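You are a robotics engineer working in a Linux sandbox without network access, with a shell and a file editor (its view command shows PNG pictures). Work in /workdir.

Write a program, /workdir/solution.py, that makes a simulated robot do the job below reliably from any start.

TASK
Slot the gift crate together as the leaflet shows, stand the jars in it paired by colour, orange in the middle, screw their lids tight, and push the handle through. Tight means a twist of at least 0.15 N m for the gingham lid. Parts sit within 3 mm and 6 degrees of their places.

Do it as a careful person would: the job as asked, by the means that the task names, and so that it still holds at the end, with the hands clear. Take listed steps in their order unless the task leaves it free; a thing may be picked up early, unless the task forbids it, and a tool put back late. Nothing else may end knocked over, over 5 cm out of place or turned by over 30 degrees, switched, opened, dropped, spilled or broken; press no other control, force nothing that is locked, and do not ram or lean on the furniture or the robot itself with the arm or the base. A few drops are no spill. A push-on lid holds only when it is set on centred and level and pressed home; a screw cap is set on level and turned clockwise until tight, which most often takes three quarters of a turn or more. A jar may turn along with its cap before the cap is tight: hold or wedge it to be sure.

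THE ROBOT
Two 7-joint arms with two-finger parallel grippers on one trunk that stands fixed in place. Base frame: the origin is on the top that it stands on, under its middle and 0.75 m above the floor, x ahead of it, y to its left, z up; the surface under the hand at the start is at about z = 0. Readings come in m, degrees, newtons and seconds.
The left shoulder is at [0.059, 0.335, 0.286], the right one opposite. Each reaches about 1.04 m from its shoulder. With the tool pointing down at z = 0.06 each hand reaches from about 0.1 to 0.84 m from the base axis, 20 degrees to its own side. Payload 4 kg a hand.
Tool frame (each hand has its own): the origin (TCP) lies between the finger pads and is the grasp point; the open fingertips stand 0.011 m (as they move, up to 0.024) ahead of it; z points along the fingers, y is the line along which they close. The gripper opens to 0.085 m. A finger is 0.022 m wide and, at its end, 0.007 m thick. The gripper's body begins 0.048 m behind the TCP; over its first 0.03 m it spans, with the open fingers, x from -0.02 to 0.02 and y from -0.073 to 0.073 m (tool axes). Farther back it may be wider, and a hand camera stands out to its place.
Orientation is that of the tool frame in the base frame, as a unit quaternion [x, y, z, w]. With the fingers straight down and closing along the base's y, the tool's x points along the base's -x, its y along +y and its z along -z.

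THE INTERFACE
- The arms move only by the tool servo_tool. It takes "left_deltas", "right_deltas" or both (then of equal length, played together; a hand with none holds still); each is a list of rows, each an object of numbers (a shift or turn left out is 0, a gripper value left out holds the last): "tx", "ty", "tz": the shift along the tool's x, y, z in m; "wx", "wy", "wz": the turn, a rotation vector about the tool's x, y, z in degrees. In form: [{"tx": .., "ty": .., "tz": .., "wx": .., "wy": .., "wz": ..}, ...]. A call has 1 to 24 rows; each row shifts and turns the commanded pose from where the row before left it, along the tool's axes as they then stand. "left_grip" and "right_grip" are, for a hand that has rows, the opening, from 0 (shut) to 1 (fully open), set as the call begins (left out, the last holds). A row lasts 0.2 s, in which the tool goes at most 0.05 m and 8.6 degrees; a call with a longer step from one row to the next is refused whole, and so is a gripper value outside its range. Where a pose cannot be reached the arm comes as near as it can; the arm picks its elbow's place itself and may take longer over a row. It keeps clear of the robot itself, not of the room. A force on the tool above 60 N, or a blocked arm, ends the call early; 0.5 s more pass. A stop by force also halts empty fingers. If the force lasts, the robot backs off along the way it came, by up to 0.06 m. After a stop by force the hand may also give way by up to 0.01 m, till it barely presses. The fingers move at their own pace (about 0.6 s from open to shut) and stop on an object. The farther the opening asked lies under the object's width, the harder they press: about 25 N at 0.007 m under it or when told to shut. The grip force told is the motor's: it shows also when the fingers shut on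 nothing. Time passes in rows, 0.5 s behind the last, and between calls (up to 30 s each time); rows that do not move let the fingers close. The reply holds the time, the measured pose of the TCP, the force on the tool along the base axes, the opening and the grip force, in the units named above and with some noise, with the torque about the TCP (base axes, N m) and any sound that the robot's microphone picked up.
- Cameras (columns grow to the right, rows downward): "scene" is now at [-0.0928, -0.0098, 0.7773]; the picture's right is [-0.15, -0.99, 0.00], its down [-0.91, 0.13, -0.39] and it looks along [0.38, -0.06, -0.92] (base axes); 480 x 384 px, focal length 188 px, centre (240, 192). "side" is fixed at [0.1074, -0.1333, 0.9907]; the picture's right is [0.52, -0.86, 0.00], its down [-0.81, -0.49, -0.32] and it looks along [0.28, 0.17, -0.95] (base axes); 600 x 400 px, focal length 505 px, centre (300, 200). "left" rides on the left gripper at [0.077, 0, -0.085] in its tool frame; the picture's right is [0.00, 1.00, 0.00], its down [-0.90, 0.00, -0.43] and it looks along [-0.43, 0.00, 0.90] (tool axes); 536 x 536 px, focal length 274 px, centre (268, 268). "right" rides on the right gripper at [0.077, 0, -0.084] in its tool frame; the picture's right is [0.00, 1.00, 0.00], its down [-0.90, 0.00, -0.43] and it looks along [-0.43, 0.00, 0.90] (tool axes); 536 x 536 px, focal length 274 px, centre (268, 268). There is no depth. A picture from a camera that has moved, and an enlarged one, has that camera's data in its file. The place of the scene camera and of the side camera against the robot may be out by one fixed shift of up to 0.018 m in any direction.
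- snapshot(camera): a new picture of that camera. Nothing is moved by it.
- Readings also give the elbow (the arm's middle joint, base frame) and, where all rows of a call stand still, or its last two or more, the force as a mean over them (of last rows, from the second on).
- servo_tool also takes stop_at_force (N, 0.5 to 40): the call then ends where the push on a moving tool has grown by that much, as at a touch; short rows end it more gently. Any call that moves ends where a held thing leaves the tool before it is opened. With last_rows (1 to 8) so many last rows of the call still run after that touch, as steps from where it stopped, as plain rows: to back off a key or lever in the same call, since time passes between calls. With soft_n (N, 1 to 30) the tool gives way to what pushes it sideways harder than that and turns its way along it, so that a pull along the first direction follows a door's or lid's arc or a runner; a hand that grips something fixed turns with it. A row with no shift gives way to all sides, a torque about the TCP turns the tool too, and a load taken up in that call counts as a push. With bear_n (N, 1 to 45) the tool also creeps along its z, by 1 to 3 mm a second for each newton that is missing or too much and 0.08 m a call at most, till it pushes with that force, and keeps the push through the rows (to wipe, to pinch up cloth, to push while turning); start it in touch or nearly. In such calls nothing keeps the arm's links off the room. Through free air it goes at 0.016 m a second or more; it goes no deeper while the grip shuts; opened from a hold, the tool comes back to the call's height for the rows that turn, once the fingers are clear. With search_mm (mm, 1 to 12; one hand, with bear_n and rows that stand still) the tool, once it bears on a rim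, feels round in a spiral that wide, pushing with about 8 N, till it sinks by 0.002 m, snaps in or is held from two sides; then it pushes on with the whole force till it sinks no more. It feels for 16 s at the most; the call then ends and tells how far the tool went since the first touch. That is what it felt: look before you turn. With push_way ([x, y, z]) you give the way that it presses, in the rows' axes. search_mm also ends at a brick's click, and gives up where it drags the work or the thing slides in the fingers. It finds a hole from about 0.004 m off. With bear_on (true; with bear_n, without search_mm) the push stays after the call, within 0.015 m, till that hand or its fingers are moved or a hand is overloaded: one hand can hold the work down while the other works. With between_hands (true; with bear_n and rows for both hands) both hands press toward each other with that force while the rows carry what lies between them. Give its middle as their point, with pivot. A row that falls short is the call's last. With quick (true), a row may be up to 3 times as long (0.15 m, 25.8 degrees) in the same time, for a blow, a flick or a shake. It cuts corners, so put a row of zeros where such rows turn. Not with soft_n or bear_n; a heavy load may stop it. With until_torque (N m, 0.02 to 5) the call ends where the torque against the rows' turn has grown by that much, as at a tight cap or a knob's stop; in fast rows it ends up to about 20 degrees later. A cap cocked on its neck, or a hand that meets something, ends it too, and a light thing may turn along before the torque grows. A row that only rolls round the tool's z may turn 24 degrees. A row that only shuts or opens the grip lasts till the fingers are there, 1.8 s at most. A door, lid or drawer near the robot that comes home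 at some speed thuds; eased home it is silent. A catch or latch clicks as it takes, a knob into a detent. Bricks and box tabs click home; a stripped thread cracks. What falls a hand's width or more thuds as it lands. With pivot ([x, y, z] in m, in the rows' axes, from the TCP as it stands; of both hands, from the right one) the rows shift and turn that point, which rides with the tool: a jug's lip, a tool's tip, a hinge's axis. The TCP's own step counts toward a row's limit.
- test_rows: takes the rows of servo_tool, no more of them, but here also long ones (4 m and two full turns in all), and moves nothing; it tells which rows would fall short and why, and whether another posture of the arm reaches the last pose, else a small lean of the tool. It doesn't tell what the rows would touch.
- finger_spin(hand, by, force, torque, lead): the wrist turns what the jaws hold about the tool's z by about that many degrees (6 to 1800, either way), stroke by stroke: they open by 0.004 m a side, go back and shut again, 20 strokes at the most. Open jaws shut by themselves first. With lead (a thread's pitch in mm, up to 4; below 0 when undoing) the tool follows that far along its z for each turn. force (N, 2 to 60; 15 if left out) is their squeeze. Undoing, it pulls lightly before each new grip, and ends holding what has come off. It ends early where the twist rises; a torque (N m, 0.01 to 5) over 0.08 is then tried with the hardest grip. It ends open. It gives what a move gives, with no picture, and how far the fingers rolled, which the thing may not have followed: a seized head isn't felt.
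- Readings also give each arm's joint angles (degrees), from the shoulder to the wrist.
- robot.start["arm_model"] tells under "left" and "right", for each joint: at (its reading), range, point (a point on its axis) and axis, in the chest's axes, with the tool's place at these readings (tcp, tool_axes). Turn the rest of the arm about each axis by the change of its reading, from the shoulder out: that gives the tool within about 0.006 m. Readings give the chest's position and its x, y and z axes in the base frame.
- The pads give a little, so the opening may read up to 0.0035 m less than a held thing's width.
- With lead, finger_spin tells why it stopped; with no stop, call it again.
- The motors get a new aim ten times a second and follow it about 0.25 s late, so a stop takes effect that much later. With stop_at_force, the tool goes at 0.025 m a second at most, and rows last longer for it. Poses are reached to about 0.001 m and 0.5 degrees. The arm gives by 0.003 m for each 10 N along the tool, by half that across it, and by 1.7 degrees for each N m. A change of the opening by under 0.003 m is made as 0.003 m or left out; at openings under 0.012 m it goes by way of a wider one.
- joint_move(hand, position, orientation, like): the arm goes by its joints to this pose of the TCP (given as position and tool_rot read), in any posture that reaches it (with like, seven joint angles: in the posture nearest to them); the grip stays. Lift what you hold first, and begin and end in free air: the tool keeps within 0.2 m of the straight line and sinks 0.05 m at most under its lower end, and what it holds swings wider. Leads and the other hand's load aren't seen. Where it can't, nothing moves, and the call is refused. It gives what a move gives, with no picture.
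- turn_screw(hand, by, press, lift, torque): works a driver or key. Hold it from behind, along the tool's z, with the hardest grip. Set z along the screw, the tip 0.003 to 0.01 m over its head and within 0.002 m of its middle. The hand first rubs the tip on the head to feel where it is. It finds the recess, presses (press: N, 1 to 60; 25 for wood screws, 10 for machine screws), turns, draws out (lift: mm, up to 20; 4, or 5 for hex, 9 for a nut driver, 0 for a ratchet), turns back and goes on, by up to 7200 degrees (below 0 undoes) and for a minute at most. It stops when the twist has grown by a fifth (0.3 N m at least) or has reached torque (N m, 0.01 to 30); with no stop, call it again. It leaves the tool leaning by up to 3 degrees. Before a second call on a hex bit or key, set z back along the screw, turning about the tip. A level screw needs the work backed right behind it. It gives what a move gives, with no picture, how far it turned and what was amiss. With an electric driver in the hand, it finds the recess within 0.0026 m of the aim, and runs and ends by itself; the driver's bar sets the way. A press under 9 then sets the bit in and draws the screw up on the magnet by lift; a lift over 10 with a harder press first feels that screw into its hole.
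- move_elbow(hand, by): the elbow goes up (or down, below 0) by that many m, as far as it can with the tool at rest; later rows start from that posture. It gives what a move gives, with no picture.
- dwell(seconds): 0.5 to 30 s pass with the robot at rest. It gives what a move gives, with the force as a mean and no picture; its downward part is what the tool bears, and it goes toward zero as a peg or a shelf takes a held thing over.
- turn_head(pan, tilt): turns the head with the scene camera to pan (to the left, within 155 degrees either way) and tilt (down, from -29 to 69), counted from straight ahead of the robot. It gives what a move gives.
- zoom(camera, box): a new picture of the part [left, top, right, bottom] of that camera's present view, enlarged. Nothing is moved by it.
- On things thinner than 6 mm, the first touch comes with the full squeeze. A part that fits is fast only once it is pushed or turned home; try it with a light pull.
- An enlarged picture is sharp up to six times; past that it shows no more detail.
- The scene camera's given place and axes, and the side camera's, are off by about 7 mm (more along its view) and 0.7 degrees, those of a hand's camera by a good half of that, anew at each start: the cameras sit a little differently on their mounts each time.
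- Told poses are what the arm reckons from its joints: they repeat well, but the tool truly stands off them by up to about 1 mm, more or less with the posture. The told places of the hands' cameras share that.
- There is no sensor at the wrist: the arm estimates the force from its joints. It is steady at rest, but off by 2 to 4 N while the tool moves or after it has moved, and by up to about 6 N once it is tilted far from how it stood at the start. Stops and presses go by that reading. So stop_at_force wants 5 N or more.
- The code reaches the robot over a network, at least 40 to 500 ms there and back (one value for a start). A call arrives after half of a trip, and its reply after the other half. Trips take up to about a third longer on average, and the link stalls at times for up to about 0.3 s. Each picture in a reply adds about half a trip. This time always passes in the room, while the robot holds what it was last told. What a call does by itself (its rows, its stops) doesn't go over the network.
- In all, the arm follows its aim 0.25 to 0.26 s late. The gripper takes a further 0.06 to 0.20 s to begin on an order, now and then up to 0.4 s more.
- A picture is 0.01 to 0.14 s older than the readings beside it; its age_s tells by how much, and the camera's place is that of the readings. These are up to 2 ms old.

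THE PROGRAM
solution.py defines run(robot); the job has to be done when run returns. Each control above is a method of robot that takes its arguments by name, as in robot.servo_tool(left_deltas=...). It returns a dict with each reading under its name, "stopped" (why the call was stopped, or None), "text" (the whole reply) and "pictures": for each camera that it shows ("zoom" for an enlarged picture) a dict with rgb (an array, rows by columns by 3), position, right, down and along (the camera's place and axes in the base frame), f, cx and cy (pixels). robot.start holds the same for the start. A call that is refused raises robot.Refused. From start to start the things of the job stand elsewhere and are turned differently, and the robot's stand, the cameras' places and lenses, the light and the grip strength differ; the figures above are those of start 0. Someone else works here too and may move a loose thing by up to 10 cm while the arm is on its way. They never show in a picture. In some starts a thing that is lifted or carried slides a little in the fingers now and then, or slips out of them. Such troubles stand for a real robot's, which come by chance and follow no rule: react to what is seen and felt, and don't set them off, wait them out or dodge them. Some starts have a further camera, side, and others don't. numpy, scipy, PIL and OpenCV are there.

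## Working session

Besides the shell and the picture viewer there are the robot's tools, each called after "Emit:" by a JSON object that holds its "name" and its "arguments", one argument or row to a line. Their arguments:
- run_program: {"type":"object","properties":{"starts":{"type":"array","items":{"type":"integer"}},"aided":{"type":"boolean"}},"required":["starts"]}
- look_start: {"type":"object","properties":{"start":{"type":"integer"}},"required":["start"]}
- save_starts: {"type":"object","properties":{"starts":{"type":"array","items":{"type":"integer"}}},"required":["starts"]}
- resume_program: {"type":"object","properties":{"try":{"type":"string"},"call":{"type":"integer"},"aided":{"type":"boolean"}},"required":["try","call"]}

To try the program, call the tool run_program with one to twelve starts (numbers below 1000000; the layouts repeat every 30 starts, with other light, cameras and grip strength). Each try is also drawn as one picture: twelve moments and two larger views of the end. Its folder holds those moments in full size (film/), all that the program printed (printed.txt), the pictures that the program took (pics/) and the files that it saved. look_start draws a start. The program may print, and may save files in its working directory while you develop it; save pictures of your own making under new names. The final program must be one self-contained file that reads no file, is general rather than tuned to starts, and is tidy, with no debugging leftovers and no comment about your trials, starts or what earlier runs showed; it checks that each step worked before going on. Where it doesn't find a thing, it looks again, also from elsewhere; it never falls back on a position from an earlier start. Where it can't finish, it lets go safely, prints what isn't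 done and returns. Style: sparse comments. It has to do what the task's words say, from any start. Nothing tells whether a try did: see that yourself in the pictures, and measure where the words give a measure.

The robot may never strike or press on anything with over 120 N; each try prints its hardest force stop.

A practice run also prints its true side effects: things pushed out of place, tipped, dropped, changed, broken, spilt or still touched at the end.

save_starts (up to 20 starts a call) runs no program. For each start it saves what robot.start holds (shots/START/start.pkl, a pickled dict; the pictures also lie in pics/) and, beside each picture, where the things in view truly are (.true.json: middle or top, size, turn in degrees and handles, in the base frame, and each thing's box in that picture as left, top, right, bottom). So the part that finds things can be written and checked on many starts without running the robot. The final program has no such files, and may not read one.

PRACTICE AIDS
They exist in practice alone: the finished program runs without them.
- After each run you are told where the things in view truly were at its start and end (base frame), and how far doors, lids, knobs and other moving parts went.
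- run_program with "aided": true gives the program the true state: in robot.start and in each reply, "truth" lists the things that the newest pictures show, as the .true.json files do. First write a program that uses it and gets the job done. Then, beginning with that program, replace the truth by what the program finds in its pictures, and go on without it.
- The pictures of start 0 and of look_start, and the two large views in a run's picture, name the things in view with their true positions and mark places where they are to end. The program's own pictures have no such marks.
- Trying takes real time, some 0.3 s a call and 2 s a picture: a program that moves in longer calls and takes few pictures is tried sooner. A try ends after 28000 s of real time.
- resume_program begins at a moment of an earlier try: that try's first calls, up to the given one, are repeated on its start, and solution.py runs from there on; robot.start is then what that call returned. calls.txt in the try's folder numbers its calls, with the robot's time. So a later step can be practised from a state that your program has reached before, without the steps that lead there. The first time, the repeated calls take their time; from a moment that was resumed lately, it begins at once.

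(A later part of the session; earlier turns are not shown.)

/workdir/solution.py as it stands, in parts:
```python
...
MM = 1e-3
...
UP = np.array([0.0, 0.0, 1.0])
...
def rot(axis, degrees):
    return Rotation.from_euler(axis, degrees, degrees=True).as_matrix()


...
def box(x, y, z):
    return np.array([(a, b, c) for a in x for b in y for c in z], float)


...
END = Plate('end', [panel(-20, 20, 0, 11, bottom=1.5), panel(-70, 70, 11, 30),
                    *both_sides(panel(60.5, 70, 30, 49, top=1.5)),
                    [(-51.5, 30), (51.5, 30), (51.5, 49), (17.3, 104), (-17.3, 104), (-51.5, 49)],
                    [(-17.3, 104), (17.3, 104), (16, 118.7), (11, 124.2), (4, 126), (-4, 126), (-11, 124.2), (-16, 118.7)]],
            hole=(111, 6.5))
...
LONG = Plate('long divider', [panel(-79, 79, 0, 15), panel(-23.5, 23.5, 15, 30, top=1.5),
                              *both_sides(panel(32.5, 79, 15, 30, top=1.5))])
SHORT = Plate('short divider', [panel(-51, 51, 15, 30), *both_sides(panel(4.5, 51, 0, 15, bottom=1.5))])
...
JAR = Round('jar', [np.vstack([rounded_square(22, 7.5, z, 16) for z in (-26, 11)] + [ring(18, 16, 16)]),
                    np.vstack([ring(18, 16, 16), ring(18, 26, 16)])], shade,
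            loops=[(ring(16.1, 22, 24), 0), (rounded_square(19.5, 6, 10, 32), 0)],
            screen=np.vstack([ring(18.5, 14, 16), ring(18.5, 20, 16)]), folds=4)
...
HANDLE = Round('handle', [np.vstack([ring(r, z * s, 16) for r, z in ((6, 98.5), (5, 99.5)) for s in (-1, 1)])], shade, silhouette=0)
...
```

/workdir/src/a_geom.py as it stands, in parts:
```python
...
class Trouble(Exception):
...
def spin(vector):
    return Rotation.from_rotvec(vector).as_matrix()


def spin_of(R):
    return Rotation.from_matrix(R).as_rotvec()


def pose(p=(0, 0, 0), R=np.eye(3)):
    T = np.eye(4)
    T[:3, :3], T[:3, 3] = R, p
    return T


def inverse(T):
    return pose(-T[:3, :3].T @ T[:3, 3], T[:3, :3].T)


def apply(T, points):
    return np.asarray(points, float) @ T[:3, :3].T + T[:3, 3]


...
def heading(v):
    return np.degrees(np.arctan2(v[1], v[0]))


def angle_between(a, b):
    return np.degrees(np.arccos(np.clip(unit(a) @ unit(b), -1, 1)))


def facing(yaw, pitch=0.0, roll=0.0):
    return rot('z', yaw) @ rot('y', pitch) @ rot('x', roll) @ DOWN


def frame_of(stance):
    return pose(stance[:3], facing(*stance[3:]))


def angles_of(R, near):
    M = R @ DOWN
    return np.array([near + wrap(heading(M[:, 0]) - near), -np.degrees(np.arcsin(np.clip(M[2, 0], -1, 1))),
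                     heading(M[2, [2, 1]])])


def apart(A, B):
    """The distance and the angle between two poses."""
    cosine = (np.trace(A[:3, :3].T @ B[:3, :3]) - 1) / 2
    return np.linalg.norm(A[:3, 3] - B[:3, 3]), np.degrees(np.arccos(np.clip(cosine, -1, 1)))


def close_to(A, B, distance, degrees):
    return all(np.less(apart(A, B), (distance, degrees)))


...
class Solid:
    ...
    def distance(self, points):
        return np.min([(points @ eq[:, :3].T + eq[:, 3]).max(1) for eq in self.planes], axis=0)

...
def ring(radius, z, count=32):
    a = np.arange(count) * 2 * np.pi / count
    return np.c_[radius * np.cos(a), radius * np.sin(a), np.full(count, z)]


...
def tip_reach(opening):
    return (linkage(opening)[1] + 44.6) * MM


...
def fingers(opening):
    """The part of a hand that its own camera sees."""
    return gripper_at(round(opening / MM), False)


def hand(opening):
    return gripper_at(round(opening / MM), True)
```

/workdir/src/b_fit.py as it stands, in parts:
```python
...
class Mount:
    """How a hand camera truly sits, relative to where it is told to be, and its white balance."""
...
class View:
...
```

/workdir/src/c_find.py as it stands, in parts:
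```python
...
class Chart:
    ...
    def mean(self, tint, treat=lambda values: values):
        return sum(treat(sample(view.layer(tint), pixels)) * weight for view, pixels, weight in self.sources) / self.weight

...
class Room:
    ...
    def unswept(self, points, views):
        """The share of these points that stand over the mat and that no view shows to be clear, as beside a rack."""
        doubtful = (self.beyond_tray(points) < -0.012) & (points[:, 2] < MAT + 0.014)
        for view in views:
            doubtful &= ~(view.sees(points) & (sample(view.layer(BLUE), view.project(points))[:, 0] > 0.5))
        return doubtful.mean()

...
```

```bash
cd /workdir && cat > src/d_arm.py <<'EOF'


# ---------------------------------------------------------------- arms

class Arm:
    """One arm with its camera. A stance is the tool's x, y, z and its yaw (unwrapped), pitch and roll."""

    def __init__(self, robot, name):
        self.robot, self.name = robot, name
        self.side = 1 if name == 'left' else -1
        self.shoulder = np.array([0.059, 0.335 * self.side, 0.286])
        self.park = np.array([0.42, 0.42 * self.side, 0.33, 110 * self.side, 0, 0])
        self.mount, self.other = Mount(), None
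        self.held = self.grasp = self.in_hand = None
        self.read(robot.start)
        wrist = robot.start[name + '_joint angles'][6]
        self.stance = self.measured(heading(self.tool[:3, 3] - self.shoulder) + self.side * (160 - wrist))
        self.camera = inverse(self.tool) @ View(robot.start['pictures'][name], self.mount, self.tool, self.opening).told

    def read(self, reply):
        self.tool = pose(reply[self.name + '_position'], Rotation.from_quat(reply[self.name + '_tool_rot']).as_matrix())
        self.opening = reply[self.name + '_opening']
        if self.held:
            self.held.T = self.tool @ self.in_hand

    def measured(self, yaw):
        return np.r_[self.tool[:3, 3], angles_of(self.tool[:3, :3], yaw)]

    def holds(self):
        return self.held is not None and abs(self.opening - self.grasp.width) < 4 * MM

    def yaw_room(self, stance):
        """Degrees left to the nearer end of the wrist's range."""
        return 155 - abs(self.side * (stance[3] - heading(stance[:3] - self.shoulder)) - 160)

    def reaches(self, stance):
        wrist = stance[:3] - 0.31 * facing(*stance[3:])[:, 2] - self.shoulder
        return self.yaw_room(stance) >= 0 and np.hypot(*wrist[:2]) > 0.2 and 0.255 < np.linalg.norm(wrist) < 0.7

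    def stance_for(self, T):
        return np.r_[T[:3, 3], angles_of(T[:3, :3], heading(T[:3, 3] - self.shoulder) + self.side * 160)]

    def aim(self, target, distance, yaw, pitch=0.0, high=15.0):
        """The stance that shows the target so many degrees above the picture's middle."""
        camera = pose(R=facing(yaw, pitch)) @ self.camera
        ray = camera[:3, :3] @ rot('x', high)[:, 2]
        return self.stance_for(pose(target - ray * distance - camera[:3, 3], facing(yaw, pitch)))

    def arc(self, start, goal):
        """Stances from start to goal on a curve round the shoulder, a row apart."""
        a, b = ([np.hypot(*(s[:2] - self.shoulder[:2])), heading(s[:3] - self.shoulder), *s[2:]] for s in (start, goal))
        count = max(np.linalg.norm(goal[:3] - start[:3]) / 0.03, np.abs(goal[3:] - start[3:]).sum() / 8)
        return [np.r_[self.shoulder[:2] + s[0] * rot('z', s[1])[:2, 0], s[2:]] for s in np.linspace(a, b, int(count) + 2)[1:]]

    def rows(self, goals, step, turn):
        path = [self.stance]
        for goal in goals:
            change = goal - path[-1]
            count = int(np.ceil(max(np.linalg.norm(change[:3]) / step, np.abs(change[3:]).sum() / turn, 1)))
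            path += list(np.linspace(path[-1], goal, count + 1)[1:])
        steps = [inverse(frame_of(a)) @ frame_of(b) for a, b in zip(path, path[1:])]
        return path, [dict(zip(('tx', 'ty', 'tz', 'wx', 'wy', 'wz'), map(float, [*T[:3, 3], *np.degrees(spin_of(T[:3, :3]))])))
                      for T in steps]

    def can_follow(self, goals):
        try:
            reply = self.robot.test_rows(**{self.name + '_deltas': self.rows(goals, 0.15, 30)[1]})
        except self.robot.Refused:
            return False
        trace('test', self.name, reply['text'][:300]) if 'fall short' in reply['text'] else 0  # dbg
        return 'fall short' not in reply['text']

    def attempt(self, *goals, opening=None, step=0.04, turn=8.4, **options):
        """Go through the stances in straight lines; a repeated stance is a pause. Returns why it ended early, or None."""
        path, rows = self.rows(goals or [self.stance], step, turn)
        if opening is not None:
            options[self.name + '_grip'] = float(np.clip(opening / 0.085, 0, 1))
        for first in range(0, len(rows), 24):
            reply = self.robot.servo_tool(**{self.name + '_deltas': rows[first:first + 24]}, **options)
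            self.read(reply)
            why = reply['stopped'] or ('out of reach' if 'out of reach' in reply['text'] else None)
            heard(reply, why)  # dbg
            if why:
                part = path[first:first + 25]
                line = np.vstack([np.linspace(a, b, 20) for a, b in zip(part, part[1:])])
                nearest = min(line, key=lambda stance: np.hypot(*np.multiply(apart(frame_of(stance), self.tool), (1, MM))))
                self.stance = nearest if "row's line" in why else self.measured(nearest[3])
                return why
        self.stance = path[-1]
        if not close_to(frame_of(self.stance), self.tool, 1.6 * MM, 0.8) and not self.held:
            trace('off', self.name, apart(frame_of(self.stance), self.tool))  # dbg
            self.stance = self.measured(self.stance[3])
        return None

    def move(self, *goals, **options):
        why = self.attempt(*goals, **options)
        if why:
            raise Trouble(f'the {self.name} arm was stopped: {why}')
        if self.held and not self.holds():
            raise Trouble(f'the {self.held.model.name} slipped out')

    def feel(self, *goals, force=7.0):
        """Go slowly till something is touched; True if so."""
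        why = self.attempt(*goals, goals[-1], step=0.005, turn=3, stop_at_force=force)
        if self.held and not self.holds():
            raise Trouble(f'the {self.held.model.name} slipped out')
        return why is not None

    def backed(self, distance, stance=None):
        """A stance drawn back along the fingers."""
        stance = self.stance if stance is None else stance
        return stance - np.r_[facing(*stance[3:])[:, 2] * distance, 0, 0, 0]

    def shut(self):
        self.move(self.stance, self.stance, opening=0)

    def let_go(self, opening):
        self.held = None
        self.move(self.stance, self.stance, opening=opening)

    def look(self):
        reply = self.robot.snapshot(camera=self.name)
        self.read(reply)
        self.other.read(reply)
        view = View(reply['pictures'][self.name], self.mount, self.tool, self.opening, [(hand(self.other.opening), self.other.tool)])
        looked(self, view, reply)  # dbg
        return view
EOF
cat > src/e_plan.py <<'EOF'


# ---------------------------------------------------------------- grasps

class Grasp:
    """The tool's pose G in a thing's frame, the width held, and the opening to come in with."""

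    def __init__(self, G, width, play, cost):
        self.G, self.width, self.cost = G, width, cost
        self.entry, self.release = width + play, max(width + min(play, 6 * MM), 0.016)


def pinches(point, closing, approach, width, play, cost, leans=(0,)):
    """Grasps whose fingertips reach a point; when they lean, their leading corner does. Sizes in mm."""
    for lean in leans:
        z = spin(np.multiply(closing, np.radians(lean))) @ approach
        for y in (np.array(closing), np.negative(closing)):
            x = np.cross(y, z)
            origin = np.multiply(point, MM) - z * tip_reach(width * MM) - x * 0.011 * np.sign(round(x @ approach, 6))
            yield Grasp(pose(origin, np.c_[x, y, z]), width * MM, play * MM, cost + (lean / 20) ** 2)


def plate_grasps(plate):
    half, top = plate.length / 2 / MM, plate.height / 2 / MM
    depth = min(26, 2 * top - 16)
    for x in np.arange(-(half // 7) + 2, half // 7 - 1) * 7:
        for way in (1, -1):
            pad = np.array([(x + a, 0, way * (top - b)) for a in range(-10, 11, 2) for b in np.linspace(1, depth, 7)]) * MM
            cover = np.mean(plate.distance(pad) < 0)
            if cover > 0.55:
                cost = (x / 30) ** 2 + 6 * (1 - cover)
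                yield from pinches((x, 0, way * (top - depth)), (0, 1, 0), (0, 0, -way), 8, 14, cost, (0, -22, 22))
                yield from pinches((x, 0, way * (top - depth)), (0, 1, 0), (0, 0, -way), 8, 8, cost + 4)
            if top < 35 and abs(x) < 50:
                for play, cost in ((12, 0), (6, 3)):
                    yield from pinches((x, -2.3 * way, 0), (0, 0, 1), (0, -way, 0), 2 * top, play, cost + (x / 40) ** 2, (0, -20, 20))
    for way in (1, -1):
        if plate is END:
            yield from pinches((0, -2.3 * way, 48), (1, 0, 0), (0, -way, 0), 33.5, 12, 4, (0, -20, 20))
        for x, z, width in {SHORT: [(27.75, -1, 46.5), (-27.75, -1, 46.5)],
                            LONG: [(55.75, 1, 46.5), (-55.75, 1, 46.5), (0, 1, 47)]}.get(plate, ()):
            yield from pinches((x, -0.8 * way, z * 8.7), (1, 0, 0), (0, -way, 0), width, 2.6, 12, (-35 * way * z,))


@lru_cache(None)
def grasps(model):
    if isinstance(model, Plate):
        return list(plate_grasps(model))
    found = []
    if model is HANDLE:
        for end in (-1, 1):
            for depth, cost in ((9, 0), (4.3, 2)):
                found += pinches((-depth, 0, end * 90.5), (0, 1, 0), (-1, 0, 0), 12, 14, cost)
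        return found
    for closing in ring(1, 0, 24)[:12]:
        for play, cost in ((14, 0), (7, 3)):
            found += pinches((0, 0, 16.5 if model is JAR else -1.7), closing, (0, 0, -1), 36 if model is JAR else 42, play, cost)
    return found


class Planner:
    """Chooses arms and grasps for taking a thing and bringing it to one of its goal poses."""

    def __init__(self, room, thing, goals, views=(), failures=()):
        self.room, self.thing, self.goals, self.views, self.failures = room, thing, goals, views, failures
        self.obstacles = room.fixtures + [other for other in room.things if other is not thing]
        self.known = {}

    def effort(self, arm, tool):
        if tool[2, 2] > -0.5:
            return np.inf
        stance = arm.stance_for(tool)
        if not arm.reaches(stance):
            return np.inf
        failed = sum(20 for who, where in self.failures if who is arm and close_to(where, tool, 0.012, 25))
        return ((angle_between(tool[:3, 2], -UP) / 14) ** 2 + 4 * max(0, 1 - arm.yaw_room(stance) / 30)
                + 15 * max(0, -arm.side * stance[1]) + failed)

    def crowding(self, tool, *openings):
        key = (*(tool[:3].ravel() * 3000).round(), *openings)
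        if key not in self.known:
            self.known[key] = 0.0
            for other in self.obstacles:
                room = min(gap(hand(opening), tool, other.model, other.T, 8 * MM) for opening in openings)
                self.known[key] += (4 - room / (2 * MM)) ** 2 if room > 0.3 * MM else np.inf
                if np.isinf(self.known[key]):
                    break
        return self.known[key]

    def taking(self, arm, grasp, exact):
        tool = self.thing.T @ grasp.G
        cost = grasp.cost + self.effort(arm, tool)
        if exact and cost < np.inf:
            tips = box((-0.012, 0, 0.012), np.outer((-1, 1), grasp.entry / 2 + np.array([0, 0.004, 0.009])).ravel(),
                       [tip_reach(grasp.width) - 0.003])
            cost += self.crowding(tool, grasp.entry, grasp.width) + 40 * self.room.unswept(apply(tool, tips), self.views)
        return cost

    def placing(self, arm, grasp, exact, G=None):
        """The cost of the best goal for this grasp, and that goal."""
        best = np.inf, None
        for goal in self.goals:
            tool = goal @ (grasp.G if G is None else G)
            cost = self.effort(arm, tool)
            if exact and cost < best[0]:
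                cost += self.crowding(tool, grasp.release)
            if cost < best[0]:
                best = cost, goal
        return best

    def direct(self, arms):
        def cost(option, exact):
            taking = self.taking(*option, exact)
            return taking + self.placing(*option, exact)[0] if taking < np.inf else taking
        return cheapest([(arm, grasp) for arm in arms for grasp in grasps(self.thing.model)], cost)

    def partner(self, arm, grasp, G):
        """The best grasp for the other hand to take over with, while this one holds the thing at G."""
        def cost(second, exact):
            spread = angle_between(G[:3, 2], second.G[:3, 2])
            if not 65 < spread < 135:
                return np.inf
            total = second.cost + (self.placing(arm.other, second, exact)[0] if second.G[2, 2] < -0.95 else np.inf)
            if exact and total < np.inf:
                room = gap(hand(grasp.entry), G, hand(second.entry), second.G, 0.02)
                total += (10 - room / (2 * MM)) ** 2 / 4 if room > 7 * MM else np.inf
            return total
        return cheapest(grasps(self.thing.model), cost)

    def choose(self, arms):
        """An arm and a grasp to take the thing with; a change of hands is allowed for where it has to be."""
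        def cost(option, exact):
            taking = self.taking(*option, exact)
            return taking + self.partner(*option, option[1].G)[0] if exact and taking < np.inf else taking

        total, option = self.direct(arms)
        if option is None:
            total, option = cheapest([(arm, grasp) for arm in arms for grasp in grasps(self.thing.model)], cost, 25)
        trace('plan', self.thing.model.name, total, option and (option[0].name, option[0].stance_for(self.thing.T @ option[1].G), option[1].entry))  # dbg
        if option is None:
            raise Trouble(f'the {self.thing.model.name} is out of the fingers\' reach')
        return option


def cheapest(options, cost, most=200):
    """The option of least exact cost. The rough cost is never more than the exact one."""
    best, tested = (np.inf, None), 0
    for rough, option in sorted(((cost(option, False), option) for option in options), key=lambda entry: entry[0]):
        if rough >= best[0] or tested >= most:
            break
        exact = cost(option, True)
        tested += exact < np.inf
        if exact < best[0]:
            best = exact, option
    return best
EOF
```

```text
(no output)
```

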